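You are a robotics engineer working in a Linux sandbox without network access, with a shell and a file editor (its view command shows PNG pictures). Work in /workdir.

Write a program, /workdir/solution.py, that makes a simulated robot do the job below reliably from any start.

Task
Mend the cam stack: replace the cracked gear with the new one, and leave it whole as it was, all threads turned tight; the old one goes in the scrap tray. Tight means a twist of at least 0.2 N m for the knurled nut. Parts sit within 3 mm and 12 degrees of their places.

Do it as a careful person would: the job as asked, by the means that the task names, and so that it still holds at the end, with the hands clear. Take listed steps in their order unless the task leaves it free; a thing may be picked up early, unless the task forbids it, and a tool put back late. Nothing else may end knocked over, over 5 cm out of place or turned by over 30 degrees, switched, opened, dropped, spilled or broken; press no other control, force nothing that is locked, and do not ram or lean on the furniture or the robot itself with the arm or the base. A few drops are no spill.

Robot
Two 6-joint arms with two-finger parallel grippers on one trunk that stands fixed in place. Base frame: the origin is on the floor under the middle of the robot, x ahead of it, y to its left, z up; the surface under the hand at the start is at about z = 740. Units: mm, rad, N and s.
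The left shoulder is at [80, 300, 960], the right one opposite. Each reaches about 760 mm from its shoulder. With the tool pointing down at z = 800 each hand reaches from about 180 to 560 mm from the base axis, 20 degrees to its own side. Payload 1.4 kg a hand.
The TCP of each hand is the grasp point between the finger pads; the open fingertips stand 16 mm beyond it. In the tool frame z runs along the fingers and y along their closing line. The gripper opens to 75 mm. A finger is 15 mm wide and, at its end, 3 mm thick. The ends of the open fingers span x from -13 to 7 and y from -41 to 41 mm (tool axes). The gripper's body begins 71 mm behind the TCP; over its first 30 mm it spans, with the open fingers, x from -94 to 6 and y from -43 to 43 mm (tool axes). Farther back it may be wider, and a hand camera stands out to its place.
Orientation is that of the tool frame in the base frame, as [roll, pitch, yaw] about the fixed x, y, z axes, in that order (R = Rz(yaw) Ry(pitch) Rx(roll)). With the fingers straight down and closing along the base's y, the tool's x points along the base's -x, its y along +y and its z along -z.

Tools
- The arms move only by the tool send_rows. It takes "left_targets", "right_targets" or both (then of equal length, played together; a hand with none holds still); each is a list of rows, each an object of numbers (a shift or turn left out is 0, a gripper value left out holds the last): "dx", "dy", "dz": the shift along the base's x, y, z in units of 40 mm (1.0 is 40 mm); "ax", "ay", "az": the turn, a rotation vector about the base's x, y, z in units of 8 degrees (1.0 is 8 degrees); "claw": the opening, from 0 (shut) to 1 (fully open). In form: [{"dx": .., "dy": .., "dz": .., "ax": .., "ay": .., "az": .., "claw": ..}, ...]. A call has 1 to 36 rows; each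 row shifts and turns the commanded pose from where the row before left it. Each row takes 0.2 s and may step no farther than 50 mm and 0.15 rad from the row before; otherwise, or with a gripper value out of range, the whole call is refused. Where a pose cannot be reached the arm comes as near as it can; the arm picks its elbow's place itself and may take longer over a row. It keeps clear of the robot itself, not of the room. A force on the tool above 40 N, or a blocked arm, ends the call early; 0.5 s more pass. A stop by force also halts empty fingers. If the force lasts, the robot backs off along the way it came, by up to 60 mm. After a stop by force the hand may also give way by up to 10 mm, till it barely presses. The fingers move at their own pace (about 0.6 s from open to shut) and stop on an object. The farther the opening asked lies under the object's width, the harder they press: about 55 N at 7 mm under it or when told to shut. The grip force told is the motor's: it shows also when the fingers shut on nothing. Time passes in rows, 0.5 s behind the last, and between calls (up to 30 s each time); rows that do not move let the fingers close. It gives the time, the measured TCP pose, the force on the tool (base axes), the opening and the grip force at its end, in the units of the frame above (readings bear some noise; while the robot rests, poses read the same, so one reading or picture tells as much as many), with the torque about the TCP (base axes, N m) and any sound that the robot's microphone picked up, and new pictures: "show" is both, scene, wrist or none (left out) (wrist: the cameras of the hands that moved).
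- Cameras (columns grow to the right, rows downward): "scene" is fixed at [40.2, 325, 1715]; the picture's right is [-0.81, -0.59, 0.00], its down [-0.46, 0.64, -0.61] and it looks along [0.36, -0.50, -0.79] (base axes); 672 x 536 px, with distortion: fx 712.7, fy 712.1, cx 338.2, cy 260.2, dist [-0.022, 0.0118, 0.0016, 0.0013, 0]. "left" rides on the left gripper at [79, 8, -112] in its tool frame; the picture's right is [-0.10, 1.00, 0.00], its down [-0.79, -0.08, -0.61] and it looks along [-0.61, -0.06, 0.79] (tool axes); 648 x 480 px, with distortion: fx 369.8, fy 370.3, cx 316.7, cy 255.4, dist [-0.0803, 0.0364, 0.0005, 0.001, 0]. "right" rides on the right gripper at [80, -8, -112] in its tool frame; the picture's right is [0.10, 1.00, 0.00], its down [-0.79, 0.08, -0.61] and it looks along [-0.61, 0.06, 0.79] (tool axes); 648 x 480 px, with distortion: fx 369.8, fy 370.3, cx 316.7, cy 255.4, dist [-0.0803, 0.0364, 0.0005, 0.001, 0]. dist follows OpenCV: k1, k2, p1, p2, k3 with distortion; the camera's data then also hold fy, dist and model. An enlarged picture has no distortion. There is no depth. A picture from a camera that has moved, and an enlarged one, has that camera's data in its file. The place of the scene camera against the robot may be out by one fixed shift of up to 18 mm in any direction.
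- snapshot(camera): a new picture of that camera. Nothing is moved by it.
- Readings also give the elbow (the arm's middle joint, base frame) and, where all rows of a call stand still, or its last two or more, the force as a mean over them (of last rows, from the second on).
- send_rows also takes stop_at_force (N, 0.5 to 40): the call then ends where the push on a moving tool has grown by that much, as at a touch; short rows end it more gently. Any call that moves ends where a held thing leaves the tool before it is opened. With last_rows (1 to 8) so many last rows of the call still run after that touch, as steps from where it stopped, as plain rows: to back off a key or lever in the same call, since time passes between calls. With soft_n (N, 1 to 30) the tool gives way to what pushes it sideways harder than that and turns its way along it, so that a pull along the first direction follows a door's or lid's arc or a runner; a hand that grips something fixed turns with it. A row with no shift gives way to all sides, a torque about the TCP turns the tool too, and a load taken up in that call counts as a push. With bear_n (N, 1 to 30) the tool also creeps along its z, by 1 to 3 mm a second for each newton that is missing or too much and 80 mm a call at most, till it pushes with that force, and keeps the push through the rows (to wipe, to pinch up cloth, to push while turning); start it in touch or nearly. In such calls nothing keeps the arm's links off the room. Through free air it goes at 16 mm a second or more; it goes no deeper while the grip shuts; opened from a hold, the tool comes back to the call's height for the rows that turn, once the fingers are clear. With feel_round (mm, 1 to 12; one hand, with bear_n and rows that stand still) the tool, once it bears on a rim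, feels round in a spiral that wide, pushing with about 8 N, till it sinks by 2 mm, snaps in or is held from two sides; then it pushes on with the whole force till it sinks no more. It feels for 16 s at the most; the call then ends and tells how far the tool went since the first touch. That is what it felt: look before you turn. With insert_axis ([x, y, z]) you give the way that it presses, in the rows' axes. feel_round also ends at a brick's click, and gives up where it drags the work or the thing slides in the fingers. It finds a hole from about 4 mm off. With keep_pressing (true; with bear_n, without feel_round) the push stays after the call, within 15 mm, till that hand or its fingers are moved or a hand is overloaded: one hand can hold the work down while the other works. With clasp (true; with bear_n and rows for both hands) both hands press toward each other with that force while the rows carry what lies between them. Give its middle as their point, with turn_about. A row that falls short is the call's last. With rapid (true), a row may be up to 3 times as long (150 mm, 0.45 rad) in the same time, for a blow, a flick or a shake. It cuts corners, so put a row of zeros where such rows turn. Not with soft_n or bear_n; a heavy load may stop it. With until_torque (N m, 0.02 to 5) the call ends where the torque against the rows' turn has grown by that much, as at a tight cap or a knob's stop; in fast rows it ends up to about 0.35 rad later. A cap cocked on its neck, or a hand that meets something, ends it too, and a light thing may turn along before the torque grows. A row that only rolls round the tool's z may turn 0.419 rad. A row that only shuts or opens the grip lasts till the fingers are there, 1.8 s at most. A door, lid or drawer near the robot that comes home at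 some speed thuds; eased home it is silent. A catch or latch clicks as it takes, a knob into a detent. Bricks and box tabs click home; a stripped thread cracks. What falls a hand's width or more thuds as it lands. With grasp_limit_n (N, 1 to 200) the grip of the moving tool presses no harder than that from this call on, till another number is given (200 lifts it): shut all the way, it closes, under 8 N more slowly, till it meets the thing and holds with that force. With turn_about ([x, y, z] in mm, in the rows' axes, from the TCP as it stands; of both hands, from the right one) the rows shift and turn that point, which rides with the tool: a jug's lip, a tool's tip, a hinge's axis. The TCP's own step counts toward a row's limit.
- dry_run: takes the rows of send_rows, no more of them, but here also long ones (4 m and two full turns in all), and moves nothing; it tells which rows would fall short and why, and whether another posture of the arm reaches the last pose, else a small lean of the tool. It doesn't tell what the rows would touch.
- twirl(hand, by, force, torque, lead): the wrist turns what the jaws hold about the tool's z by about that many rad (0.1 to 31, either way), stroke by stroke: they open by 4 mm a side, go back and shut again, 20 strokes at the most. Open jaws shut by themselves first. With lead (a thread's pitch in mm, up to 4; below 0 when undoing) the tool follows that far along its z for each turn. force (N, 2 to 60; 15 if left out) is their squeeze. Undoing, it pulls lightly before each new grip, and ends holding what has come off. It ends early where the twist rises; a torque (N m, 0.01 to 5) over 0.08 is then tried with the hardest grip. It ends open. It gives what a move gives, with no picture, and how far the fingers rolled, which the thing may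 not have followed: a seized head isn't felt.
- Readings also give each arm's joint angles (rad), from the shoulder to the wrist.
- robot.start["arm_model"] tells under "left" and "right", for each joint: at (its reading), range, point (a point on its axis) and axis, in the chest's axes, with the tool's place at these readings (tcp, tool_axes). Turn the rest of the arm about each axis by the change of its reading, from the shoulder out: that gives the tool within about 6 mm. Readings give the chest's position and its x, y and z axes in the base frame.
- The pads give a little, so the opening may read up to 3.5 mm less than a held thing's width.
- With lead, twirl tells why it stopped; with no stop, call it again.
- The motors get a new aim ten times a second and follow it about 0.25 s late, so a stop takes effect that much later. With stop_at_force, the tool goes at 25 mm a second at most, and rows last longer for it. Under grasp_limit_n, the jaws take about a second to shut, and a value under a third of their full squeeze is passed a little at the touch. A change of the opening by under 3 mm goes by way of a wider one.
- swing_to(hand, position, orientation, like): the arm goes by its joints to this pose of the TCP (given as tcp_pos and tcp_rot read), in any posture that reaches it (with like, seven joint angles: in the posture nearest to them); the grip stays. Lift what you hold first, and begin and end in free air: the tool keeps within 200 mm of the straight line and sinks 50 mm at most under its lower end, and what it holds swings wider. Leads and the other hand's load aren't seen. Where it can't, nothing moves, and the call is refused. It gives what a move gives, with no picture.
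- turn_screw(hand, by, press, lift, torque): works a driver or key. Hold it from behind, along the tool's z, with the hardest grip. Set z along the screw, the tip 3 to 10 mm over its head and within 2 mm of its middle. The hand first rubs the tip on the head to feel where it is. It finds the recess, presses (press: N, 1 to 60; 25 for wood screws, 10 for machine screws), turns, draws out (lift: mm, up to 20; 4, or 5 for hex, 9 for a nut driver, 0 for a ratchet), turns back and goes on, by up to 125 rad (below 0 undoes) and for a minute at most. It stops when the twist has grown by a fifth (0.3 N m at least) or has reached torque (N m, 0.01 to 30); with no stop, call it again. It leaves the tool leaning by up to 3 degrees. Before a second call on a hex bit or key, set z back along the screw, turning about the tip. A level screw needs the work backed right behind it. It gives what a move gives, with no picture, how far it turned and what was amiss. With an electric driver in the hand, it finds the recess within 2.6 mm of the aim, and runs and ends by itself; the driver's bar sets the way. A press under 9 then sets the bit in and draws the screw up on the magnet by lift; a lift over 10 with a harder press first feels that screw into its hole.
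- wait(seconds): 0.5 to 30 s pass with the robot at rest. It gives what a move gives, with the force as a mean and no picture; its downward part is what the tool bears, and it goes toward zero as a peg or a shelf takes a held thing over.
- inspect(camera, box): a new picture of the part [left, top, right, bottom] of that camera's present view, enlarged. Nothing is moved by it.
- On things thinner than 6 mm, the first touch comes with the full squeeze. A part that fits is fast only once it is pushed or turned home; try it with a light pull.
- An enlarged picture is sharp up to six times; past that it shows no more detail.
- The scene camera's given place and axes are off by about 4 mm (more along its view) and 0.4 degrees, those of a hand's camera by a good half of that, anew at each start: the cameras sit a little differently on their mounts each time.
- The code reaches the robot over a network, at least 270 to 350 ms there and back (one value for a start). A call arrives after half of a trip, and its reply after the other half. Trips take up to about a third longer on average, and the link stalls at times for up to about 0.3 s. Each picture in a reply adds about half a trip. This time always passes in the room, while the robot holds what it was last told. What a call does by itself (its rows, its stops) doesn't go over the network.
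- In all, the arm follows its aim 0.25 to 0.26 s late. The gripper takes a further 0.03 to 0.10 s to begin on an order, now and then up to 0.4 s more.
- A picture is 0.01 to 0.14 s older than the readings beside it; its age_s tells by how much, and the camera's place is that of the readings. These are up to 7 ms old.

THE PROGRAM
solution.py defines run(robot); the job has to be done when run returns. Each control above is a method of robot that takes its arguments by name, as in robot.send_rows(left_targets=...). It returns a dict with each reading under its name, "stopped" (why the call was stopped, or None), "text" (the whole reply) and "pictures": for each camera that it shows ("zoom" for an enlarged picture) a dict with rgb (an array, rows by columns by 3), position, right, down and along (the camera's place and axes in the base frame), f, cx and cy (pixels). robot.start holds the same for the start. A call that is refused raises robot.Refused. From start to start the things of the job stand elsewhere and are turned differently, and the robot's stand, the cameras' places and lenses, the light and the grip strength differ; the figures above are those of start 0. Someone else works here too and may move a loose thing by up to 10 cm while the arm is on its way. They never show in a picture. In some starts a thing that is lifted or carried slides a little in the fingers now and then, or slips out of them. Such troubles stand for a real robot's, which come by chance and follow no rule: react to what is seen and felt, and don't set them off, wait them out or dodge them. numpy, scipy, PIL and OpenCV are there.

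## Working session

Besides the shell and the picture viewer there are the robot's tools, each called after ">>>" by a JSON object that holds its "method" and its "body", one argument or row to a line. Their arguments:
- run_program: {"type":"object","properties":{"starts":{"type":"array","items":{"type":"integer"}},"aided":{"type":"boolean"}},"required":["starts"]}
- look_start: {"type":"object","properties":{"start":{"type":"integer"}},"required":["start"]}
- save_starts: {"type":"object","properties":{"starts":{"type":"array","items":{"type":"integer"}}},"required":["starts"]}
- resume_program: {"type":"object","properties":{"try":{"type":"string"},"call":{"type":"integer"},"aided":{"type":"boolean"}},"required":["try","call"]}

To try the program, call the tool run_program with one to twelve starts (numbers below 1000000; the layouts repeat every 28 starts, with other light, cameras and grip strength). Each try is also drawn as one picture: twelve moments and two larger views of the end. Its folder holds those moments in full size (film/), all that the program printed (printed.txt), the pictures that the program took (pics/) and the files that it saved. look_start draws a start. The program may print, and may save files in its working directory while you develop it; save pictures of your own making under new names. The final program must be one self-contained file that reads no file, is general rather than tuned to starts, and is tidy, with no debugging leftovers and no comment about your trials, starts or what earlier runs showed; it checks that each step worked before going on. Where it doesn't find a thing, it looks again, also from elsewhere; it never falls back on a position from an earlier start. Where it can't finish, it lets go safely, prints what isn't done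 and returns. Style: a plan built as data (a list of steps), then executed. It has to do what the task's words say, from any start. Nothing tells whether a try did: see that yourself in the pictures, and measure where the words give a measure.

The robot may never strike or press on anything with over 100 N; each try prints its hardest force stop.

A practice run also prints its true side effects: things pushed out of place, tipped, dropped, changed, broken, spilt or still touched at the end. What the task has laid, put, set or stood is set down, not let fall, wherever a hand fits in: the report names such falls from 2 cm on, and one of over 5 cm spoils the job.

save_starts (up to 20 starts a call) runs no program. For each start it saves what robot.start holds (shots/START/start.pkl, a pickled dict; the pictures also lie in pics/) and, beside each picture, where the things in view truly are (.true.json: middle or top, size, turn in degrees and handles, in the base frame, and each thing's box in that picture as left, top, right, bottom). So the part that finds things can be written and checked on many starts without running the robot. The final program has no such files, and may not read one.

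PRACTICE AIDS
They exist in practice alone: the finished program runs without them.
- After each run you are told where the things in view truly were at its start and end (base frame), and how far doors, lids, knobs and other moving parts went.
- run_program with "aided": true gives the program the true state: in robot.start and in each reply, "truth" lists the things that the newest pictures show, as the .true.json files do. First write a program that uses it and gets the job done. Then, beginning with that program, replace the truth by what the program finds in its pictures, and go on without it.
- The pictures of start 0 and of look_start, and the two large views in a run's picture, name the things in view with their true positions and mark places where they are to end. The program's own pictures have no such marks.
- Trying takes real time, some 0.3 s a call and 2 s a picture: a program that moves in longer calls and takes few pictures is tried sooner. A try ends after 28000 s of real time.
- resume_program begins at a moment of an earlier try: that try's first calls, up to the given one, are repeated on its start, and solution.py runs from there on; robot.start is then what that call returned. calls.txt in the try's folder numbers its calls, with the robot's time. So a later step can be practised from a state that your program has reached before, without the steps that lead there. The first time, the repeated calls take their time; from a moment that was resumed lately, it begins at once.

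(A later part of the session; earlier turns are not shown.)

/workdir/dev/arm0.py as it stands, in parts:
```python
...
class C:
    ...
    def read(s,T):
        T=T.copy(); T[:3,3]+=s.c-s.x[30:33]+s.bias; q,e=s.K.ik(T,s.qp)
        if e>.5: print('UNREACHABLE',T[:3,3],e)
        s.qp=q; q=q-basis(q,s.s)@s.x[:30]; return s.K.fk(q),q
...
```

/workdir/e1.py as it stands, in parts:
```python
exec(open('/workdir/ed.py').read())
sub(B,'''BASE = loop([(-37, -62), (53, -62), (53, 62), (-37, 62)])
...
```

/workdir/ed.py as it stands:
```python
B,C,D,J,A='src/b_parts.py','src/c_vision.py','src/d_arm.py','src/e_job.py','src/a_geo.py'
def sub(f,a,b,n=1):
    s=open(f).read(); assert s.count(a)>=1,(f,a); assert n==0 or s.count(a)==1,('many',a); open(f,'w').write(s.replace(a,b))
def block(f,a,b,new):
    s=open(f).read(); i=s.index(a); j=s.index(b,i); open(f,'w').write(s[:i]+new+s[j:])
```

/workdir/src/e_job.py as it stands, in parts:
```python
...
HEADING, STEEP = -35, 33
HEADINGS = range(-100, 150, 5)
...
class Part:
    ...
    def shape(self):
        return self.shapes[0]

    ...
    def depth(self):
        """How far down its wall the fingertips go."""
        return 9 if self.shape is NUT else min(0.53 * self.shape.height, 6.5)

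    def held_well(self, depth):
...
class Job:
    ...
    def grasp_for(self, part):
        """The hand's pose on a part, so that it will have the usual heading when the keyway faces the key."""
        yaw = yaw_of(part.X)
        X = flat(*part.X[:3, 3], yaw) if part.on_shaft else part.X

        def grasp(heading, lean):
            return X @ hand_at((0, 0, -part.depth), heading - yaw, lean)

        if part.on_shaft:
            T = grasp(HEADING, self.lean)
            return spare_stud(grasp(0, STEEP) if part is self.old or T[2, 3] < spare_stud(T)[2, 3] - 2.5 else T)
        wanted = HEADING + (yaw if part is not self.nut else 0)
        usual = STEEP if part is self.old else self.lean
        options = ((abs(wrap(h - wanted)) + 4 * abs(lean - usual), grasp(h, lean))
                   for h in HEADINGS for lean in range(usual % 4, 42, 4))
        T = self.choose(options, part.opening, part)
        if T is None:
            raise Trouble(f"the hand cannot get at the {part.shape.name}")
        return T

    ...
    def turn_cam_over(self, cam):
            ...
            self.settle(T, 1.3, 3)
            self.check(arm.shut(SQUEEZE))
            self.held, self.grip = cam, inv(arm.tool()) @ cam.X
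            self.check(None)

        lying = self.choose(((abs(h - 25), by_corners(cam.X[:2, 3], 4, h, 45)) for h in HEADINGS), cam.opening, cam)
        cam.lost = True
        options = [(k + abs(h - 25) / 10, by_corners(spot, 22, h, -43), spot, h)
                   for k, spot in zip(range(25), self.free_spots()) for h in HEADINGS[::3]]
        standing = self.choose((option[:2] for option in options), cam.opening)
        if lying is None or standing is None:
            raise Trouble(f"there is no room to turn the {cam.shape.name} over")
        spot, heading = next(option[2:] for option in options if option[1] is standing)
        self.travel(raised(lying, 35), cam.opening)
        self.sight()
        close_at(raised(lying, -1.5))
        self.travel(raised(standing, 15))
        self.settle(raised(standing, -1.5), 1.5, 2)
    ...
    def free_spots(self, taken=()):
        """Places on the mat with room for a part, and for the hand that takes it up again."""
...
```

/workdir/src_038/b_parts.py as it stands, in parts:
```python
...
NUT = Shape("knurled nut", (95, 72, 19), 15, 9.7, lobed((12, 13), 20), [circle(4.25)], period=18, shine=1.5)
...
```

```bash
cd /workdir; awk '/^=== 15/,0' runs/040_start231/out.txt | grep -av "learn base\|look$" | cut -c1-175 | head -50
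```

```text
=== 15 fit cam 1  call 577 t 1114 wall 1311
  578 t1121 send n25   -> tip [ 23.4 118.4 901.5] h 107.3 lean 26.3 lead [-0.6  1.8 -3. ] gap 67.2 F [1. 0. 0.] Mz -0.02 
  579 t1122 send n2 claw 63  -> tip [ 23.3 118.6 901.3] h 107.4 lean 26.3 lead [-0.4  1.6 -2.7] gap 62.6 F [ 0.  0. -0.] Mz 0.03 
  580 t1124 send n6   -> tip [ 22.3 122.  780.3] h 105.4 lean 22.1 lead [-1.   1.1 -1.3] gap 62.6 F [-3. -2. -1.] Mz 0.00 
       learn y [ 2.3  2.2 -0.4] [-0.2 -0.3] n 306 share 0.75 tip moved [ 0.1 -0.1  0.2] 
     red cam rest spot 0.62 n 306 share 0.75 [ 24.7 119.5 747.2] [ -0.   -0.2 -82. ] d [ 2.7 -2.2 -0. ] TRUE off [ 2.7 -1.5 -2.8] yaw 120 tilt 180
     ARROW 0.02 TRUE off [ 2.7 -1.5 -2.8] yaw 120 tilt 180
  582 t1130 send n20   -> tip [ 22.4 118.  811.4] h -15.7 lean 18.9 lead [1.2 1.9 2.1] gap 62.6 F [ 1.  0. -1.] Mz 0.01 
  583 t1132 send n3   -> tip [ 24.  122.1 786.9] h -15.9 lean 20.3 lead [ 0.6 -1.5 -4.5] gap 62.6 F [-3. -3.  0.] Mz 0.05 
       learn y [ 2.8 -1.  -0.6] [-0.2 -0.1] n 340 share 0.81 tip moved [-0.  0.  0.] 
     red cam rest spot 0.54 n 340 share 0.81 [ 22.  121.6 747.1] [  0.1   0.1 157.8] d [-2.7  2.1 -0. ] TRUE off [-0.   0.6 -2.9] yaw -0 tilt 180
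     ARROW 0.01 TRUE off [-0.   0.6 -2.9] yaw -0 tilt 180
  585 t1138 send n19   -> tip [ 21.6 120.7 814.3] h 105.4 lean 22.7 lead [-0.6  1.6  0.3] gap 62.6 F [-0.  0.  1.] Mz -0.04 
  586 t1139 send n3   -> tip [ 25.2 125.  778.7] h 105.1 lean 21.9 lead [-3.1 -2.5 -1.8] gap 62.6 F [-2. -3.  0.] Mz -0.04 
       learn y [ 1.8  2.3 -0.6] [ 0.1 -0.1] n 302 share 0.76 tip moved [ 0.1 -0.1  0.2] 
     red cam rest spot 0.62 n 302 share 0.76 [ 24.8 119.7 747.1] [  0.   -0.2 -82.2] d [ 2.8 -1.9 -0. ] TRUE off [ 2.8 -1.3 -2.9] yaw 120 tilt 180
     ARROW 0.03 TRUE off [ 2.8 -1.3 -2.9] yaw 120 tilt 180
  588 t1146 send n20   -> tip [ 24.2 116.6 812. ] h -15.9 lean 19.1 lead [0.7 2.6 2.4] gap 62.6 F [-5. -4. -1.] Mz 0.04 
  589 t1147 send n3   -> tip [ 24.9 119.3 783.3] h -15.8 lean 20.0 lead [-1.8  0.7 -6.5] gap 62.6 F [2. 0. 0.] Mz -0.01 
       learn y [ 2.5 -0.8 -0.9] [-0. -0.] n 308 share 0.76 tip moved [-0.   0.   0.1] 
     red cam rest spot 0.55 n 308 share 0.76 [ 22.  121.6 747.1] [  0.2   0.1 157.9] d [-2.8  1.9 -0. ] TRUE off [-0.   0.5 -2.9] yaw -0 tilt 180
     ARROW 0.03 TRUE off [-0.   0.5 -2.9] yaw -0 tilt 180
  591 t1153 send n20   -> tip [ 21.1 122.1 814.5] h 105.3 lean 22.6 lead [-0.3  0.3 -0.2] gap 62.6 F [-3. -2. -1.] Mz -0.01 
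  592 t1155 send n3   -> tip [ 21.2 122.4 780.4] h 105.1 lean 22.0 lead [ 0.4 -0.5 -3.2] gap 62.6 F [-4. -2. -0.] Mz 0.01 
       learn y [2.2 2.4 0. ] [0.1 0. ] n 318 share 0.78 tip moved [-0.  0. -0.] 
     red cam rest spot 0.64 n 318 share 0.78 [ 24.7 119.8 747.1] [  0.   -0.2 -82. ] d [ 2.7 -1.8  0. ] TRUE off [ 2.7 -1.3 -2.9] yaw 120 tilt 180
     ARROW 0.00 TRUE off [ 2.7 -1.3 -2.9] yaw 120 tilt 180
  594 t1161 send n20   -> tip [ 24.1 114.8 822.7] h -15.8 lean 19.0 lead [0.6 3.4 2.8] gap 62.6 F [2. 2. 1.] Mz 0.02 
  595 t1162 send n3   -> tip [ 25.  120.7 785.8] h -16.3 lean 20.2 lead [-0.   1.9 -3. ] gap 62.6 F [2. 2. 1.] Mz 0.04 
       learn y [ 2.4 -0.1 -0.3] [ 0. -0.] n 320 share 0.78 tip moved [0.  0.  0.1] 
     red cam rest spot 0.56 n 320 share 0.78 [ 22.3 120.9 747.1] [  0.1   0.1 157.7] d [-2.4  1.1 -0. ] TRUE off [ 0.3 -0.2 -2.9] yaw -0 tilt 180
     ARROW 0.06 TRUE off [ 0.3 -0.2 -2.9] yaw -0 tilt 180
  597 t1168 send n19   -> tip [ 19.6 123.8 812.2] h 105.3 lean 22.5 lead [ 1.4 -1.2  2.1] gap 62.6 F [-3. -2. -0.] Mz -0.01 
  598 t1170 send n3   -> tip [ 23.6 119.8 780.6] h 105.1 lean 22.1 lead [-0.9 -0.8 -2.2] gap 62.6 F [-8. -4. -0.] Mz -0.06 
       learn y [-2.1 -1.6 -0.1] [0.1 0.1] n 323 share 0.78 tip moved [ 0. -0.  0.] 
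     red cam rest spot 0.64 n 323 share 0.78 [ 24.7 119.6 747.1] [  0.1   0.2 118. ] d [ 2.4 -1.2  0. ] TRUE off [ 2.7 -1.4 -2.9] yaw -40 tilt 180
     ARROW 0.07 TRUE off [ 2.7 -1.4 -2.9] yaw -40 tilt 180
fit cam 1: the red cam is not where it seemed to be
  600 t1172 send n2 claw 68  -> tip [ 23.6 120.  780.7] h 105.1 lean 22.1 lead [-0.6 -1.  -2.2] gap 68.3 F [-1.  0.  0.] Mz -0.04 
  601 t1176 send n12   -> tip [ 26.  117.3 816.5] h 44.8 lean 16.3 lead [-0.5  0.9 -2.5] gap 68.3 F [-3. -1. -1.] Mz -0.01 
  602 t1177 send n2 claw 63  -> tip [ 26.8 118.3 816.4] h 44.5 lean 16.5 lead [-1.2  0.1 -2.4] gap 62.1 F [-2. -1.  0.] Mz 0.02 
  603 t1178 send n3   -> tip [ 22.4 116.9 779.5] h 45.0 lean 16.1 lead [0.4 1.8 4.7] gap 62.1 F [ 2.  3. -1.] Mz 0.00 
       learn y [-2.5 -1.1 -0.4] [-0.   0.1] n 323 share 0.77 tip moved [-0. -0.  0.] 
     red cam rest spot 0.56 n 323 share 0.77 [ 21.9 120.2 747.1] [ -0.2  -0.1 -42. ] d [-2.8  0.6 -0. ] TRUE off [-0.1 -0.8 -2.9] yaw 160 tilt 180
     ARROW 0.12 TRUE off [-0.1 -0.8 -2.9] yaw 160 tilt 180
  605 t1183 send n11   -> tip [ 22.6 120.2 788.9] h -20.9 lean 19.2 lead [-0.2  0.5  1.9] gap 62.1 F [ 6.  4. -0.] Mz 0.04 
  606 t1184 send n2   -> tip [ 22.5 120.9 784.2] h -21.3 lean 19.6 lead [-0.7 -0.2 -2.6] gap 62.1 F [-0.  0. -1.] Mz 0.00 
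       learn y [-1.1 -0.9 -0.6] [-0.2  0.2] n 319 share 0.77 tip moved [-0.  0.  0.] 
     red cam rest spot 0.55 n 319 share 0.77 [ 22.2 121.6 747. ] [   0.1   -0.  -162.1] d [ 0.3  1.3 -0. ] TRUE off [ 0.2  0.5 -3. ] yaw 40 tilt 180
     ARROW 0.02 TRUE off [ 0.2  0.5 -3. ] yaw 40 tilt 180
```

```bash
cd /workdir; cat > tmp/p.py <<'EOF'
exec(open('/workdir/ed.py').read())
sub(J, '''                   for k, spot in zip(range(25), self.free_spots()) for h in HEADINGS[::3]]
''', '''                   for k, spot in enumerate(self.free_spots()) for h in HEADINGS[::3]]
''')
sub(J, '''        wanted = HEADING + (yaw if part is not self.nut else 0)
''', '''        wanted = HEADING + (0 if part is self.nut or part.upturned else yaw)
''')
sub(J, '''        return 9 if self.shape is NUT else min(0.53 * self.shape.height, 6.5)
''', '''        return 9 if self.shape is NUT else 7.5 if self.upturned else min(0.53 * self.shape.height, 6.5)
''')
EOF
python3 tmp/p.py; awk '/^=== 22/,0' runs/040_start229/out.txt | grep -av "learn\|look$" | cut -c1-185 | sed -n 1,140p
```

```text
=== 22 put the nut on  call 742 t 1214 wall 1577
  743 t1217 send n6   -> tip [ -69.3 -108.2  886.2] h -34.5 lean 10.5 lead [-1.  -1.   0.1] gap 48.9 F [ 1.  1. -0.] Mz -0.02 
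  744 t1219 send n2 claw 41  -> tip [ -69.6 -107.9  886.2] h -34.5 lean 10.4 lead [-0.6 -1.2  0.2] gap 40.7 F [ 2.  1. -0.] Mz -0.01 
  745 t1221 send n6   -> tip [ -72.4 -111.4  785.7] h -35.0 lean 9.8 lead [-0.3 -0.6 -3.5] gap 40.7 F [1. 1. 1.] Mz 0.01 
     knurled nut rest spot 0.84 n 352 share 0.88 [ -70.8 -113.   755. ] [ 0.   0.1 28.1] d [-0.5 -2.5 -0. ] TRUE off [0.2 0.  0.5] yaw 0 tilt 0
  747 t1223 send n7   -> tip [ -70.5 -112.8  744.3] h -35.2 lean 9.8 lead [-1.2 -0.9 -2. ] gap 40.7 F [-1.  1.  1.] Mz 0.00 
  748 t1225 send n2   -> tip [ -70.3 -112.9  744.7] h -35.0 lean 10.1 lead [ 0.6 -0.4  3. ] gap 40.7 F [ 1.  0. -0.] Mz -0.02 
  749 t1227 send n3 claw 0 {'grasp_limit_n': 35} -> tip [ -71.4 -113.2  743.6] h -34.9 lean 9.9 lead [1.  0.1 1.6] gap 24.7 F [-0.  0. -1.] Mz 0.01 
     knurled nut rest spot 0.63 n 251 share 0.86 [ -71.3 -113.4  755. ] [ 0.1  0.2 27.7] d [-0.5 -0.4 -0. ] TRUE off [-0.3  0.6 -0.5] yaw -0 tilt 0
     DEPTH 11.3 knurled nut mat True
  751 t1230 send n10   -> tip [ -1.6  -4.  886.5] h -35.1 lean 10.2 lead [ 2.   2.  -0.5] gap 24.7 F [-3. -1. -1.] Mz 0.04 
  752 t1231 send n2   -> tip [  1.    1.1 884.9] h -34.9 lean 10.0 lead [ 0.2  1.  -0.2] gap 24.7 F [-3. -2. -0.] Mz 0.02 
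     knurled nut held spot 0.72 n 273 share 0.90 [  1.5   0.9 896.3] [ 0.8  0.3 28.2] d [ 0.   0.  -0.1] TRUE off [-0.6  1.   0.8] yaw 0 tilt 0
     pressure plate thr spot 0.87 n 134 share 0.69 [  0.2   0.3 858. ] [ 0.   0.1 -1.3] d [0.2 0.3 0. ] TRUE off [0.2 0.3 0. ] yaw -6 tilt 0
  754 t1233 send n2   -> tip [  0.7  -0.2 879.6] h -34.8 lean 10.6 lead [-0.5  1.3  4.1] gap 24.7 F [2. 1. 1.] Mz 0.00 
  755 t1234 send n2   -> tip [ -1.3   0.3 879.6] h -35.1 lean 10.6 lead [-0.5  0.6  5. ] gap 24.7 F [-0. -0. -1.] Mz 0.04 
  756 t1236 send n2   -> tip [  0.7   1.3 883.1] h -35.3 lean 11.0 lead [-0.8 -0.2  2.8] gap 24.7 F [2. 1. 0.] Mz -0.02 
  757 t1237 send n2   -> tip [ -0.4   0.4 881.9] h -35.0 lean 10.9 lead [-0.9 -0.2 -1.9] gap 24.7 F [1. 0. 0.] Mz -0.07 
     knurled nut held spot 0.76 n 275 share 0.90 [ -0.1   0.2 892.9] [ 0.4 -0.4 28.3] d [ 0.  -0.1 -0. ] TRUE off [-0.1  0.3 -0.6] yaw 0 tilt 1
     pressure plate thr spot 0.84 n 140 share 0.72 [  0.1   0.2 858. ] [-0.   0.1  2. ] d [0.1 0.2 0. ] TRUE off [0.1 0.2 0. ] yaw -3 tilt 0
  759 t1239 send n4   -> tip [ -0.5  -0.1 872.3] h -35.0 lean 11.0 lead [-0.9 -0.4 -4.7] gap 24.7 F [-0. -1. -0.] Mz 0.00 
  760 t1240 send n2   -> tip [ -0.6   0.3 868.5] h -34.9 lean 11.2 lead [-0.4 -0.2 -2.8] gap 24.7 F [ 1. -0.  1.] Mz 0.00 
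  761 t1241 send n2 claw 41  -> tip [  0.2   0.6 867.7] h -34.9 lean 11.2 lead [-1.2 -0.1 -1.9] gap 40.9 F [ 1.  0. -0.] Mz -0.07 
  762 t1243 send n3   -> tip [ -0.7   0.3 878.6] h -34.9 lean 11.0 lead [-0.   0.3  1.4] gap 40.9 F [-2. -2. -1.] Mz -0.01 
     knurled nut climb spot 0.73 n 344 share 0.85 [  0.    0.1 879.3] [ 0.4  0.6 -7.9] d [ 0.   0.1 -0.7] TRUE off [-0.   0.1 -0.2] yaw -36 tilt 0
=== 23 tighten the nut  call 763 t 1243 wall 1618
  764 t1247 send n13 claw 41 {'rapid': True} -> tip [  0.4  -1.4 870.9] h 134.7 lean 8.3 lead [-0.6  1.1  2. ] gap 40.9 F [-1. -0. -0.] Mz -0.05 
     knurled nut climb spot 0.74 n 335 share 0.85 [  0.2   0.2 878.5] [-0.6 -1.  -7.5] d [ 0.2  0.2 -0.8] TRUE off [ 0.3  0.1 -1. ] yaw -36 tilt 0
  766 t1248 send n2   -> tip [  1.5   0.6 869.6] h 135.2 lean 8.0 lead [-0.8  0.6  1.5] gap 40.9 F [1. 0. 0.] Mz -0.01 
  767 t1251 send n3 claw 0 {'grasp_limit_n': 12} -> tip [  0.7   0.  870.8] h 135.3 lean 8.1 lead [ 0.1  0.9 -1.6] gap 24.9 F [-1. -1.  0.] Mz -0.04 
  768 t1254 send n12  {'rapid': True} -> tip [  0.5   0.4 869.9] h -69.0 lean 8.9 lead [-1.5  1.1 -1.3] gap 24.9 F [ 1. -0.  1.] Mz 0.05 
     S 94 -85 -90 -90 -90 -90 -90 -90 -90 xyz 0,0,872 0,0,854 0,-1,845 0,0,835
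  769 t1258 send n13 claw 41 {'rapid': True} -> tip [  3.   -1.8 870. ] h 134.3 lean 8.1 lead [-1.7 -0.6  1.7] gap 40.9 F [2. 1. 0.] Mz -0.01 
     knurled nut climb spot 0.76 n 342 share 0.85 [  0.1   0.1 877.7] [ -0.4  -1.  -13.6] d [ 0.1  0.1 -0.1] TRUE off [ 0.2  0.  -1.8] yaw 162 tilt 0
  771 t1260 send n2   -> tip [ -0.6  -1.4 869.2] h 135.2 lean 8.2 lead [-0.4  1.4  0.9] gap 40.9 F [5. 4. 0.] Mz -0.06 
  772 t1262 send n3 claw 0 {'grasp_limit_n': 12} -> tip [  0.8   0.  870.4] h 135.5 lean 8.3 lead [-1.4 -0.8 -1.6] gap 24.3 F [-0. -1.  0.] Mz 0.05 
  773 t1266 send n12  {'rapid': True} -> tip [  0.3   0.8 869.5] h -68.9 lean 9.1 lead [-1.3  0.6 -1.3] gap 24.3 F [1. 0. 1.] Mz 0.07 
     S -110 -85 -90 -90 -90 -90 -90 -90 -90 xyz 0,0,871 0,0,854 0,-1,845 0,0,835
  774 t1269 send n13 claw 41 {'rapid': True} -> tip [  2.7  -2.6 870.1] h 134.2 lean 8.2 lead [-1.5  0.3  0.8] gap 40.7 F [4. 2. 0.] Mz -0.02 
     knurled nut climb spot 0.78 n 350 share 0.87 [  0.1   0.1 876.8] [ -0.3  -0.9 -20. ] d [ 0.1  0.1 -0.2] TRUE off [ 0.2  0.  -1.7] yaw 0 tilt 0
  776 t1271 send n2   -> tip [  0.1   1.2 865.3] h 135.4 lean 8.0 lead [-0.3 -0.2  2.8] gap 40.7 F [ 2.  1. -0.] Mz -0.03 
  777 t1272 send n2   -> tip [ -0.3   0.6 866.8] h 135.2 lean 8.0 lead [ 0.6 -1.1  5.1] gap 40.7 F [-1. -1. -2.] Mz -0.01 
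  778 t1275 send n3 claw 0 {'grasp_limit_n': 12} -> tip [ -0.    0.8 868.1] h 135.1 lean 8.0 lead [-0.4 -0.6 -0.6] gap 25.0 F [0. 1. 0.] Mz 0.00 
  779 t1278 send n12  {'rapid': True} -> tip [  0.6   0.2 867.3] h -69.1 lean 9.3 lead [-1.3  1.1 -1.3] gap 25.0 F [ 1.  0. -0.] Mz 0.05 
     S 45 -85 -90 -90 -90 -90 -90 -90 -90 xyz 0,0,870 0,0,854 0,-1,845 0,0,835
  780 t1281 send n13 claw 41 {'rapid': True} -> tip [  1.2  -1.1 867.4] h 134.6 lean 8.3 lead [-0.1 -1.2  2.4] gap 41.2 F [-3. -2. -0.] Mz -0.02 
     knurled nut climb spot 0.74 n 347 share 0.87 [  0.1   0.1 876. ] [ -0.2  -1.  -26.4] d [ 0.1  0.1 -0.1] TRUE off [ 0.2  0.  -1.5] yaw -161 tilt 0
  782 t1285 send n3 claw 0 {'grasp_limit_n': 12} -> tip [  1.5  -0.2 868.6] h 134.8 lean 8.2 lead [-0.4 -0.4 -0.8] gap 25.2 F [1. 1. 1.] Mz -0.02 
  783 t1288 send n12  {'rapid': True} -> tip [ -0.1   1.2 867.6] h -69.2 lean 8.9 lead [-1.   0.5 -1.1] gap 25.2 F [ 0. -1. -0.] Mz 0.02 
     S -158 -85 -90 -90 -90 -90 -90 -90 -90 xyz 0,0,869 0,0,854 0,-1,845 0,0,835
  784 t1292 send n13 claw 41 {'rapid': True} -> tip [  3.   -1.5 866.3] h 134.4 lean 8.1 lead [-1.7 -0.7  2.9] gap 40.9 F [1. 2. 1.] Mz 0.00 
     knurled nut climb spot 0.75 n 333 share 0.84 [  0.1   0.1 875.1] [  0.   -1.1 -31.6] d [ 0.1  0.1 -0.2] TRUE off [ 0.2 -0.  -1.3] yaw 36 tilt 0
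  786 t1293 send n2   -> tip [  0.3   0.1 865.7] h 135.0 lean 8.2 lead [-0.9 -0.   2.8] gap 40.9 F [2. 0. 0.] Mz 0.00 
  787 t1296 send n3 claw 0 {'grasp_limit_n': 12} -> tip [  0.3   0.4 865.5] h 135.1 lean 8.2 lead [-0.5 -0.5  0.4] gap 24.8 F [ 0. -1. -1.] Mz 0.02 
  788 t1299 send n12  {'rapid': True} -> tip [  0.3   0.6 864.5] h -68.9 lean 9.2 lead [-1.2  1.1 -1. ] gap 24.8 F [-1. -0.  1.] Mz 0.05 
     S -1 -85 -90 -90 -90 -90 -90 -90 -90 xyz 0,0,869 0,0,854 0,-1,845 0,0,835
  789 t1303 send n13 claw 41 {'rapid': True} -> tip [  1.3  -1.6 865.3] h 134.6 lean 8.3 lead [-0.3 -0.7  2.9] gap 41.0 F [ 2.  1. -0.] Mz -0.02 
     knurled nut climb spot 0.79 n 351 share 0.87 [  0.1   0.  874.4] [  0.1  -1.1 -37. ] d [ 0.1  0.  -0. ] TRUE off [ 0.2 -0.  -2.1] yaw -126 tilt 0
  791 t1304 send n2   -> tip [ -0.5   0.1 864.7] h 135.2 lean 8.1 lead [1.  0.2 3.1] gap 41.0 F [-5. -2. -2.] Mz -0.03 
  792 t1307 send n3 claw 0 {'grasp_limit_n': 12} -> tip [ -0.5   0.8 864.9] h 135.1 lean 8.1 lead [ 0.4 -0.7  0.2] gap 24.5 F [-1.  0.  0.] Mz 0.02 
  793 t1310 send n12  {'rapid': True} -> tip [  0.3   0.1 863.9] h -69.2 lean 9.4 lead [-1.1  1.4 -0.8] gap 24.5 F [-2. -2.  1.] Mz 0.06 
     S 155 -85 -90 -90 -90 -90 -90 -90 -90 xyz 0,0,868 0,0,854 0,-1,845 0,0,835
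  794 t1314 send n13 claw 41 {'rapid': True} -> tip [  0.5  -1.6 864.2] h 134.4 lean 8.3 lead [ 0.4 -0.7  3.1] gap 40.9 F [-1. -1. -0.] Mz -0.03 
     knurled nut climb spot 0.75 n 336 share 0.85 [  0.1   0.1 873.8] [  0.1  -1.  -43. ] d [0.1 0.1 0.1] TRUE off [ 0.2  0.  -1.7] yaw 72 tilt 0
  796 t1317 send n3 claw 0 {'grasp_limit_n': 12} -> tip [  0.9  -0.8 866.4] h 134.5 lean 8.3 lead [-0.2 -0.6 -1.6] gap 24.9 F [-1. -2. -1.] Mz 0.00 
  797 t1320 send n12  {'rapid': True} -> tip [  0.3   1.3 865.7] h -68.9 lean 9.1 lead [-1.3  0.7 -1.1] gap 24.9 F [ 1. -1.  1.] Mz 0.02 
     S -48 -85 -90 -90 -90 -90 -90 -90 -90 xyz 0,0,867 0,0,854 0,-1,845 0,0,835
  798 t1324 send n13 claw 41 {'rapid': True} -> tip [  2.2  -0.3 863.6] h 134.6 lean 8.2 lead [-1.  -1.8  3.6] gap 40.8 F [2. 1. 0.] Mz -0.04 
     knurled nut climb spot 0.76 n 331 share 0.84 [  0.1   0.  873.1] [  0.3  -0.9 -48.3] d [0.1 0.  0.1] TRUE off [ 0.2 -0.  -1.4] yaw -90 tilt 0
  800 t1325 send n2   -> tip [  0.5   0.9 863.7] h 135.2 lean 8.2 lead [-0.5 -1.8  3.5] gap 40.8 F [1. 0. 0.] Mz -0.03 
  801 t1328 send n3 claw 0 {'grasp_limit_n': 12} -> tip [ -0.6   1.1 863.4] h 135.1 lean 8.4 lead [ 0.6 -1.   0.8] gap 25.0 F [ 0. -0.  1.] Mz 0.04 
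  802 t1331 send n12  {'rapid': True} -> tip [  0.3   0.3 862.7] h -69.1 lean 9.4 lead [-1.2  1.3 -1.2] gap 25.0 F [ 2. -0.  2.] Mz 0.03 
     S 107 -85 -90 -90 -90 -90 -90 -90 -90 xyz 0,0,867 0,0,854 0,-1,845 0,0,835
  803 t1335 send n13 claw 41 {'rapid': True} -> tip [  1.4  -1.8 863.2] h 134.5 lean 8.2 lead [-0.4 -0.6  3.8] gap 40.9 F [ 1.  0. -1.] Mz -0.02 
     knurled nut climb spot 0.77 n 323 share 0.82 [  0.1   0.  872.2] [  0.4  -1.  -54.8] d [ 0.1  0.  -0.2] TRUE off [ 0.2 -0.  -2.3] yaw 108 tilt 0
  805 t1336 send n2   -> tip [  0.3   1.  864.9] h 135.2 lean 8.0 lead [ 0.3 -0.7  2.8] gap 40.9 F [3. 2. 0.] Mz 0.01 
  806 t1338 send n3 claw 0 {'grasp_limit_n': 200} -> tip [ -0.    1.  864.6] h 135.1 lean 8.1 lead [ 0.2 -0.3  0.4] gap 24.3 F [-1. -0. -0.] Mz -0.02 
  807 t1339 send n2   -> tip [  0.3   0.6 864.5] h 129.6 lean 8.1 lead [-0.1  0.4  0.3] gap 24.3 F [-9. -4.  0.] Mz 0.08 
  808 t1340 send n2   -> tip [  0.4   1.  864.9] h 123.7 lean 8.0 lead [ 0.1 -0.3 -0.3] gap 24.3 F [-0.  0. -1.] Mz 0.03 
  809 t1342 send n2   -> tip [  0.4   1.2 864.9] h 117.8 lean 8.1 lead [ 0.  -0.1 -0.4] gap 24.3 F [ 1. -0.  0.] Mz 0.00 
  810 t1343 send n2   -> tip [  0.6   1.3 864.9] h 111.8 lean 8.0 lead [ 0.1 -0.3 -0.5] gap 24.3 F [2. 0. 0.] Mz 0.06 
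  811 t1344 send n2   -> tip [  0.7   1.5 864.9] h 105.5 lean 8.0 lead [-0.1 -0.1 -0.7] gap 24.3 F [ 0.  0. -0.] Mz 0.04 
  812 t1345 send n2   -> tip [  0.6   1.8 864.7] h 100.1 lean 8.0 lead [ 0.3 -0.6 -0.7] gap 24.3 F [ 2. -2.  0.] Mz 0.05 
  813 t1346 send n2   -> tip [  0.8   2.1 864.7] h 93.7 lean 7.9 lead [ 0.1 -0.5 -0.9] gap 24.3 F [1. 1. 1.] Mz 0.05 
  814 t1348 send n2   -> tip [  0.7   2.4 864.6] h 88.5 lean 7.9 lead [ 0.1 -0.4 -1. ] gap 24.3 F [ 0. -0.  1.] Mz 0.05 
  815 t1349 send n2   -> tip [  0.7   2.8 864.8] h 82.5 lean 8.0 lead [ 0.1 -0.1 -1.2] gap 24.3 F [ 3.  1. -1.] Mz 0.03 
  816 t1350 send n2   -> tip [  1.4   1.7 865. ] h 76.1 lean 7.9 lead [-0.2  0.7 -1.5] gap 24.3 F [3. 3. 0.] Mz -0.01 
  817 t1351 send n2   -> tip [  0.8   3.1 864.5] h 70.6 lean 7.9 lead [ 0.9 -1.2 -1.1] gap 24.3 F [-2. -3.  0.] Mz 0.02 
  818 t1352 send n2   -> tip [  1.3   2.4 864.7] h 64.6 lean 8.2 lead [ 0.4 -0.1 -1.3] gap 24.3 F [ 1. -0.  1.] Mz 0.03 
  819 t1354 send n2   -> tip [  1.3   2.7 864.7] h 58.5 lean 8.1 lead [ 0.6 -0.6 -1.4] gap 24.3 F [-3. -2. -2.] Mz 0.08 
  820 t1355 send n2   -> tip [  1.4   2.9 864.6] h 52.3 lean 8.2 lead [ 0.8 -0.9 -1.4] gap 24.3 F [-3. -2. -2.] Mz 0.04 
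  821 t1356 send n2   -> tip [  1.4   2.9 864.6] h 46.3 lean 8.3 lead [ 0.9 -1.1 -1.4] gap 24.3 F [-2. -2. -1.] Mz 0.03 
  822 t1357 send n2   -> tip [  1.9   2.2 864.8] h 40.5 lean 8.0 lead [ 0.5 -0.6 -1.8] gap 24.3 F [-0. -1. -0.] Mz 0.07 
  823 t1358 send n2   -> tip [  1.9   2.1 864.8] h 34.1 lean 8.1 lead [ 0.8 -0.7 -1.8] gap 24.3 F [4. 0. 1.] Mz 0.02 
  824 t1360 send n2   -> tip [  2.3   1.5 864.3] h 28.2 lean 8.0 lead [ 0.6 -0.4 -1.5] gap 24.3 F [-6. -4. -2.] Mz 0.09 
  825 t1361 send n2   -> tip [  1.8   2.2 864.2] h 22.3 lean 8.1 lead [ 1.  -1.3 -1.4] gap 24.3 F [-4. -3.  0.] Mz 0.07 
  826 t1362 send n2   -> tip [  2.2   0.9 864.5] h 16.3 lean 8.3 lead [ 0.7 -0.4 -1.8] gap 24.3 F [4. 2. 1.] Mz 0.05 
  827 t1363 send n2   -> tip [  2.7   0.2 864.9] h 10.0 lean 8.5 lead [ 0.2 -0.1 -2. ] gap 24.3 F [6. 4. 0.] Mz 0.05 
  828 t1364 send n2   -> tip [  2.4   0.9 864.3] h 4.4 lean 8.3 lead [ 0.2 -1.1 -1.6] gap 24.3 F [-2. -1. -0.] Mz 0.01 
  829 t1366 send n2   -> tip [  2.4   0.5 864.5] h -1.7 lean 8.4 lead [ 0.1 -1.  -1.6] gap 24.3 F [4. 2. 1.] Mz 0.07 
  830 t1367 send n2   -> tip [  2.6   0.1 864.2] h -7.7 lean 8.3 lead [-0.1 -0.9 -1.1] gap 24.3 F [-0. -2.  0.] Mz 0.04 
  831 t1368 send n2   -> tip [  2.5  -0.1 864.2] h -13.8 lean 8.3 lead [-0.2 -1.  -0.8] gap 24.3 F [-2. -1. -1.] Mz 0.00 
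  832 t1369 send n2   -> tip [  1.8   0.9 864. ] h -19.9 lean 8.4 lead [ 0.5 -2.2 -0.2] gap 24.3 F [-3. -1.  0.] Mz 0.00 
  833 t1370 send n2   -> tip [  2.5  -0.2 864.1] h -25.7 lean 8.4 lead [-0.4 -1.1 -0.1] gap 24.3 F [ 2.  1. -0.] Mz -0.02 
  834 t1372 send n2   -> tip [  1.7   0.4 864.4] h -31.9 lean 8.3 lead [ 0.1 -1.7 -0.1] gap 24.3 F [4. 2. 1.] Mz 0.06 
  835 t1373 send n2   -> tip [  1.4   0.7 864.4] h -37.6 lean 8.3 lead [ 0.2 -2.1  0.1] gap 24.3 F [6. 1. 1.] Mz 0.09 
  836 t1374 send n2   -> tip [  1.6  -0.4 864.1] h -43.8 lean 8.3 lead [-0.1 -1.2  0.6] gap 24.3 F [ 0.  0. -0.] Mz 0.05 
  837 t1375 send n2   -> tip [  1.7  -0.7 864.1] h -49.7 lean 8.2 lead [-0.3 -1.   0.7] gap 24.3 F [2. 1. 0.] Mz 0.05 
  838 t1376 send n2   -> tip [  1.4  -0.5 864. ] h -56.0 lean 8.3 lead [ 0.  -1.7  0.9] gap 24.3 F [-3. -1.  1.] Mz 0.06 
  839 t1378 send n2   -> tip [  1.4  -1.2 864.2] h -61.9 lean 8.3 lead [-0.5 -0.7  0.8] gap 24.3 F [ 3.  1. -0.] Mz 0.05 
  840 t1379 send n2   -> tip [  1.1  -1.4 864.2] h -68.1 lean 8.3 lead [-0.4 -0.7  0.9] gap 24.3 F [4. 1. 1.] Mz 0.03 
  841 t1380 send n2   -> tip [  1.2  -1.7 864.2] h -73.8 lean 8.3 lead [-0.5 -0.6  1. ] gap 24.3 F [4. 2. 2.] Mz 0.05 
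     E False -101 -85 -90 -90 -90 -90 -90 -90 -90 xyz 0,0,866 0,0,854 0,-1,845 0,0,835
  842 t1384 send n13 claw 41 {'rapid': True} -> tip [  0.8  -1.8 864.8] h 134.6 lean 8.4 lead [ 0.1 -0.4  2.3] gap 41.3 F [-2. -1. -2.] Mz -0.03 
     knurled nut climb spot 0.76 n 273 share 0.85 [  0.1   0.1 871.5] [  0.1  -0.8 -47.1] d [0.1 0.1 0. ] TRUE off [ 0.2  0.  -1.9] yaw -36 tilt 0
  844 t1385 send n2   -> tip [  1.3  -0.2 863.8] h 135.0 lean 8.1 lead [-0.3  0.5  2.5] gap 41.3 F [3. 1. 1.] Mz -0.03 
  845 t1387 send n3 claw 0 {'grasp_limit_n': 200} -> tip [  0.7  -0.2 862.6] h 135.1 lean 8.1 lead [0.3 0.  1.1] gap 24.3 F [-2. -2. -1.] Mz -0.05 
  846 t1388 send n2   -> tip [  1.   -0.3 862.7] h 129.6 lean 8.2 lead [0.1 0.1 0.8] gap 24.3 F [-0.  0. -1.] Mz 0.01 
  847 t1389 send n2   -> tip [  1.   -0.2 862.8] h 123.7 lean 8.2 lead [0.1 0.  0.4] gap 24.3 F [-4. -2.  1.] Mz 0.02 
  848 t1390 send n2   -> tip [  1.1  -0.2 862.9] h 117.7 lean 8.1 lead [ 0.  -0.   0.1] gap 24.3 F [ 0. -1. -1.] Mz 0.02 
  849 t1392 send n2   -> tip [  1.   -0.1 862.9] h 112.0 lean 8.2 lead [ 0.1 -0.1 -0.1] gap 24.3 F [ 0. -2. -0.] Mz 0.02 
  850 t1393 send n2   -> tip [  0.9   0.1 862.8] h 105.8 lean 8.2 lead [ 0.1 -0.1 -0.3] gap 24.3 F [ 1. -0. -1.] Mz 0.02 
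  851 t1394 send n2   -> tip [  0.9   0.4 862.6] h 100.0 lean 8.3 lead [ 0.  -0.  -0.2] gap 24.3 F [ 1. -0.  0.] Mz 0.07 
  852 t1395 send n2   -> tip [  0.7   0.6 863. ] h 94.0 lean 8.2 lead [ 0.3 -0.3 -0.8] gap 24.3 F [1. 1. 0.] Mz -0.01 
  853 t1396 send n2   -> tip [  0.7   0.5 862.9] h 87.9 lean 8.1 lead [-0.1  0.5 -0.8] gap 24.3 F [2. 0. 1.] Mz -0.01 
  854 t1398 send n2   -> tip [  0.5   1.4 863.3] h 82.2 lean 8.0 lead [ 0.5 -0.8 -1.3] gap 24.3 F [5. 3. 0.] Mz 0.06 
  855 t1399 send n2   -> tip [  0.4   1.6 863.2] h 76.1 lean 8.1 lead [ 0.4 -0.4 -1.3] gap 24.3 F [4. 1. 0.] Mz 0.05 
  856 t1400 send n2   -> tip [  0.7   1.2 863. ] h 70.4 lean 8.0 lead [ 0.2 -0.  -1.2] gap 24.3 F [-1. -2.  1.] Mz 0.01 
  857 t1401 send n2   -> tip [  0.8   1.1 862.9] h 64.3 lean 8.0 lead [ 0.3 -0.1 -1.2] gap 24.3 F [-2. -2. -0.] Mz 0.03 
  858 t1402 send n2   -> tip [  0.6   1.2 863. ] h 58.4 lean 8.2 lead [ 0.7 -0.3 -1.4] gap 24.3 F [3. 1. 1.] Mz 0.01 
  859 t1404 send n2   -> tip [  0.4   1.8 863.3] h 52.2 lean 8.2 lead [ 1.  -1.  -1.7] gap 24.3 F [ 5.  2. -0.] Mz 0.06 
  860 t1405 send n2   -> tip [  1.    0.5 862.7] h 46.4 lean 8.2 lead [ 0.5  0.1 -1.3] gap 24.3 F [-1. -1. -1.] Mz 0.03 
  861 t1406 send n2   -> tip [  1.1   0.5 862.7] h 40.1 lean 8.2 lead [ 0.6 -0.1 -1.4] gap 24.3 F [-3. -1. -1.] Mz 0.00 
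  862 t1407 send n2   -> tip [  1.2   0.4 862.6] h 34.3 lean 8.1 lead [ 0.5 -0.2 -1.4] gap 24.3 F [-2. -1. -1.] Mz 0.02 
  863 t1408 send n2   -> tip [  1.1   0.9 862.7] h 28.4 lean 8.2 lead [ 0.6 -0.9 -1.5] gap 24.3 F [-1. -1.  0.] Mz 0.03 
  864 t1410 send n2   -> tip [  0.4   1.8 863.1] h 22.4 lean 8.4 lead [ 1.2 -1.7 -1.9] gap 24.3 F [ 3. -0. -0.] Mz 0.05 
  865 t1411 send n2   -> tip [  0.9   0.2 862.6] h 16.5 lean 8.4 lead [ 0.6 -0.3 -1.6] gap 24.3 F [2. 2. 0.] Mz 0.07 
  866 t1412 send n2   -> tip [  1.3  -0.  863. ] h 10.3 lean 8.4 lead [ 0.2 -0.4 -1.9] gap 24.3 F [6. 3. 0.] Mz 0.01 
  867 t1413 send n2   -> tip [  1.2   0.1 862.7] h 4.3 lean 8.3 lead [ 0.1 -0.7 -1.7] gap 24.3 F [-2. -1. -1.] Mz 0.01 
  868 t1414 send n2   -> tip [  1.1  -0.  862.5] h -1.8 lean 8.5 lead [ 0.1 -0.8 -1.5] gap 24.3 F [-0. -1.  1.] Mz 0.05 
```

```bash
cd /workdir; awk '/^=== 22/,0' runs/040_start229/out.txt | grep -av "learn\|look$" | cut -c1-185 | sed -n '141,$p' | awk '/ send n2 /{printf "%s:%s ", $(NF-12), $NF; next} {print ""; print}' | cut -c1-900; grep -a "^     S \|^     E \|^===" runs/040_start229/out.txt | sed -n 5,9p; for r in 040_start215 040_start232; do grep -a "^     E " runs/$r/out.txt; done
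```

```text
8.4:-0.01 [-0.2:0.06 lead:0.02 8.5:0.02 lead:0.03 8.5:0.02 8.5:0.06 lead:0.04 lead:0.03 8.4:0.03 [-0.6:0.02 8.3:0.01 
     E False 51 -85 -90 -90 -90 -90 -90 -90 -90 xyz 0,0,865 0,0,854 0,-1,845 0,0,835

  881 t1432 send n13 claw 41 {'rapid': True} -> tip [ -0.4  -2.6 865.8] h 134.7 lean 8.3 lead [1.2 0.2 1.6] gap 41.3 F [-1. -0.  0.] Mz -0.01 

     knurled nut climb spot 0.76 n 296 share 0.89 [  0.1   0.1 870.7] [  0.2  -0.7 -57.5] d [ 0.1  0.1 -0.1] TRUE off [ 0.1 -0.  -1.8] yaw 163 tilt 0
[:0.03 lead:0.00 
  885 t1437 send n3 claw 0 {'grasp_limit_n': 200} -> tip [ -0.7   1.1 864.7] h 135.1 lean 8.2 lead [ 0.9 -1.   0. ] gap 24.2 F [-1. -1. -0.] Mz 0.00 
8.2:0.02 [:0.03 lead:-0.02 8.2:0.05 lead:0.00 lead:0.05 8.3:0.44 
  893 t1446 send n1   -> tip [  0.8   2.2 864.7] h 96.7 lean 8.3 lead [-0.  -0.6 -1. ] gap 24.1 F [-2. -2. -1.] Mz 0.36 
lead:0.26 [:0.09 8.5:0.16 lead:0.19 lead:0.23 lead:0.12 lead:0.13 [:0.19 lead:0.11 lead:0.20 [:0.16 lead:0.26 [:0.19 [:0.17 [:0.26 [:0.32 lead:0.23 lead:0.23 lead:0.23 lead:0.15 8.8:0.22 8.9:0.29 8.8:0.21 8.7:0.22 9.1:0.24 8.9:0.23 9.1:0.26 lead:0.19 8.8:0.27 8.9:0.27 8.8:0.21 8.9:0.25 9.0:0.22 9.1:0.25 9.0:0.20 lead:0.27 9.0:0.26 8.9:0.29 9.0:0.28 8.9:0.23 8.9:0.21 8.8:0.23 8.7:0.23 8.7:0.28 8.8:0.26 8.8:0.25 8.8:0.24 8.8:0.25 8.8:0.27 lead:0.26 8.7:0.33 8.7:0.21 lead:0.21 lead:0.25 lead:0.25 8.7:0.41 
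  950 t1515 send n1   -> tip [  1.8  -2.8 863.9] h -64.2 lean 8.7 lead [-0.2 -1.1  1.8] gap 24.1 F [ 2.  0. -1.] Mz 0.35 
[:0.57 
  952 t1517 send n1   -> tip [  1.5  -3.1 863.8] h -64.9 lean 8.7 lead [-0.  -0.8  1.9] gap 24.1 F [ 2. -1. -0.] Mz 0.55 

     E True -142 -139 -108 -102 -99 -98 -98 -98 -91 xyz 0,0,864 0,0,853 0,-2,844 0,0,835
lead:0.04 
TIGHT -142 -139 -108 -102 -99 -98 -98 -98 -91 xyz 0,0,864 0,0,854 0,-2,845 0,0,835

=== 24 check the stack  call 953 t 1519 wall 2252

  954 t1521 send n7   -> tip [ -0.9  -3.2 888.3] h -35.4 lean 10.2 lead [ 1.9  1.1 -2.1] gap 41.0 F [-1. -1. -1.] Mz -0.02 
[:-0.02 [:0.00 
CHECK True -17.5 -142 -139 -108 -102 -99 -98 -98 -98 -91 xyz 0,0,864 0,0,854 0,-2,845 0,0,835

UNDONE [] True

=== -1 clear the hand  call 957 t 1524 wall 2257

  958 t1526 send n7   -> tip [-150.4  -61.4  929. ] h -0.2 lean 10.3 lead [0.4 1.1 0.9] gap 63.0 F [2. 0. 0.] Mz -0.02 
9.9:-0.04 lead:0.04 
END t 1529 wall 2261
=== 4 unscrew the nut  call 22 t 35 wall 54
     S 122 -81 -82 -83 -83 -89 -89 -89 -89 xyz 0,0,865 0,0,854 0,-1,845 0,0,835
     S -24 -81 -82 -83 -83 -89 -89 -89 -89 xyz 0,0,866 0,0,854 0,-1,845 0,0,835
     S -170 -81 -82 -83 -83 -89 -89 -89 -89 xyz 0,0,867 0,0,854 0,-1,845 0,0,835
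     S 44 -81 -82 -83 -83 -89 -89 -89 -89 xyz 0,0,868 0,0,854 0,-1,845 0,0,835
     E False -58 -87 -90 -90 -90 -90 -90 -90 -90 xyz 0,0,866 0,0,854 0,0,845 0,0,835
     E False 105 -87 -90 -90 -90 -90 -90 -90 -90 xyz 0,0,865 0,0,854 0,0,845 0,0,835
     E True -30 -87 -90 -90 -90 -90 -90 -90 -90 xyz 0,0,865 0,0,854 0,0,845 0,0,835
     E False -95 -77 -91 -94 -90 -90 -90 -90 -91 xyz 0,0,866 0,0,854 0,-1,845 0,0,835
     E False 49 -77 -91 -94 -90 -90 -90 -90 -91 xyz 0,0,866 0,0,854 0,-1,845 0,0,835
     E True -106 -77 -91 -94 -90 -90 -90 -90 -91 xyz 0,0,865 0,0,854 0,-1,845 0,0,835
```

```bash
cd /workdir; ls; ls dev; cat mk.sh; wc -l src/*
```

```text
D.npy
__pycache__
dev
e1.py
e2.py
e3.py
e4.py
e5.py
e6.py
e7.py
e8.py
e9.py
ed.py
j1.py
j2.py
j3.py
mk.sh
mont.py
o.png
pics
runs
shots
solution.py
src
src_018
src_022
src_025
src_029
src_031
src_035
src_038
st.sh
start0
summ.py
t.py
t10.py
t11.py
t12.py
t13.py
t14.py
t15.py
t16.py
t17.py
t18.py
t19.py
t2.py
t20.py
t21.py
t22.py
t23.py
t24.py
t3.py
t30.py
t31.py
t32.py
t33.py
t34.py
t35.py
t36.py
t37.py
t38.py
t39.py
t4.py
t40.py
t41.py
t42.py
t43.py
t44.py
t45.py
t46.py
t47.py
t5.py
t50.py
t51.py
t52.py
t53.py
t54.py
t6.py
t7.py
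t8.py
t9.py
tmp
tmp.png
v1.py
v2.py
v3.py
v4.py
arm0.py
cal.py
extra.py
harness.py
kin.py
lib.py
p1.py
p2.py
p3.py
p4.py
p5.py
p6.py
probe_base.py
st.py
state.py
vis.py
#!/bin/bash
# mk.sh final | mk.sh STOP [run step]
cd /workdir
if [ "$1" = final ]; then cat src/*.py > solution.py; exit; fi
(cat src/*.py dev/harness.py; echo "STOP=${1:-99}"
if [ -n "$2" ]; then l=$(grep -a "^$3 " runs/$2/state.txt | tail -1); echo "STATE='$(echo $l | cut -d' ' -f3)'"; echo "resume at log index $(echo $l | cut -d' ' -f2)" >&2; else echo "STATE=None"; fi; [ -f dev/extra.py ] && cat dev/extra.py ) > solution.py
python3 -m py_compile solution.py
  124 src/a_geo.py
  111 src/b_parts.py
  347 src/c_vision.py
  180 src/d_arm.py
  803 src/e_job.py
 1565 total
```

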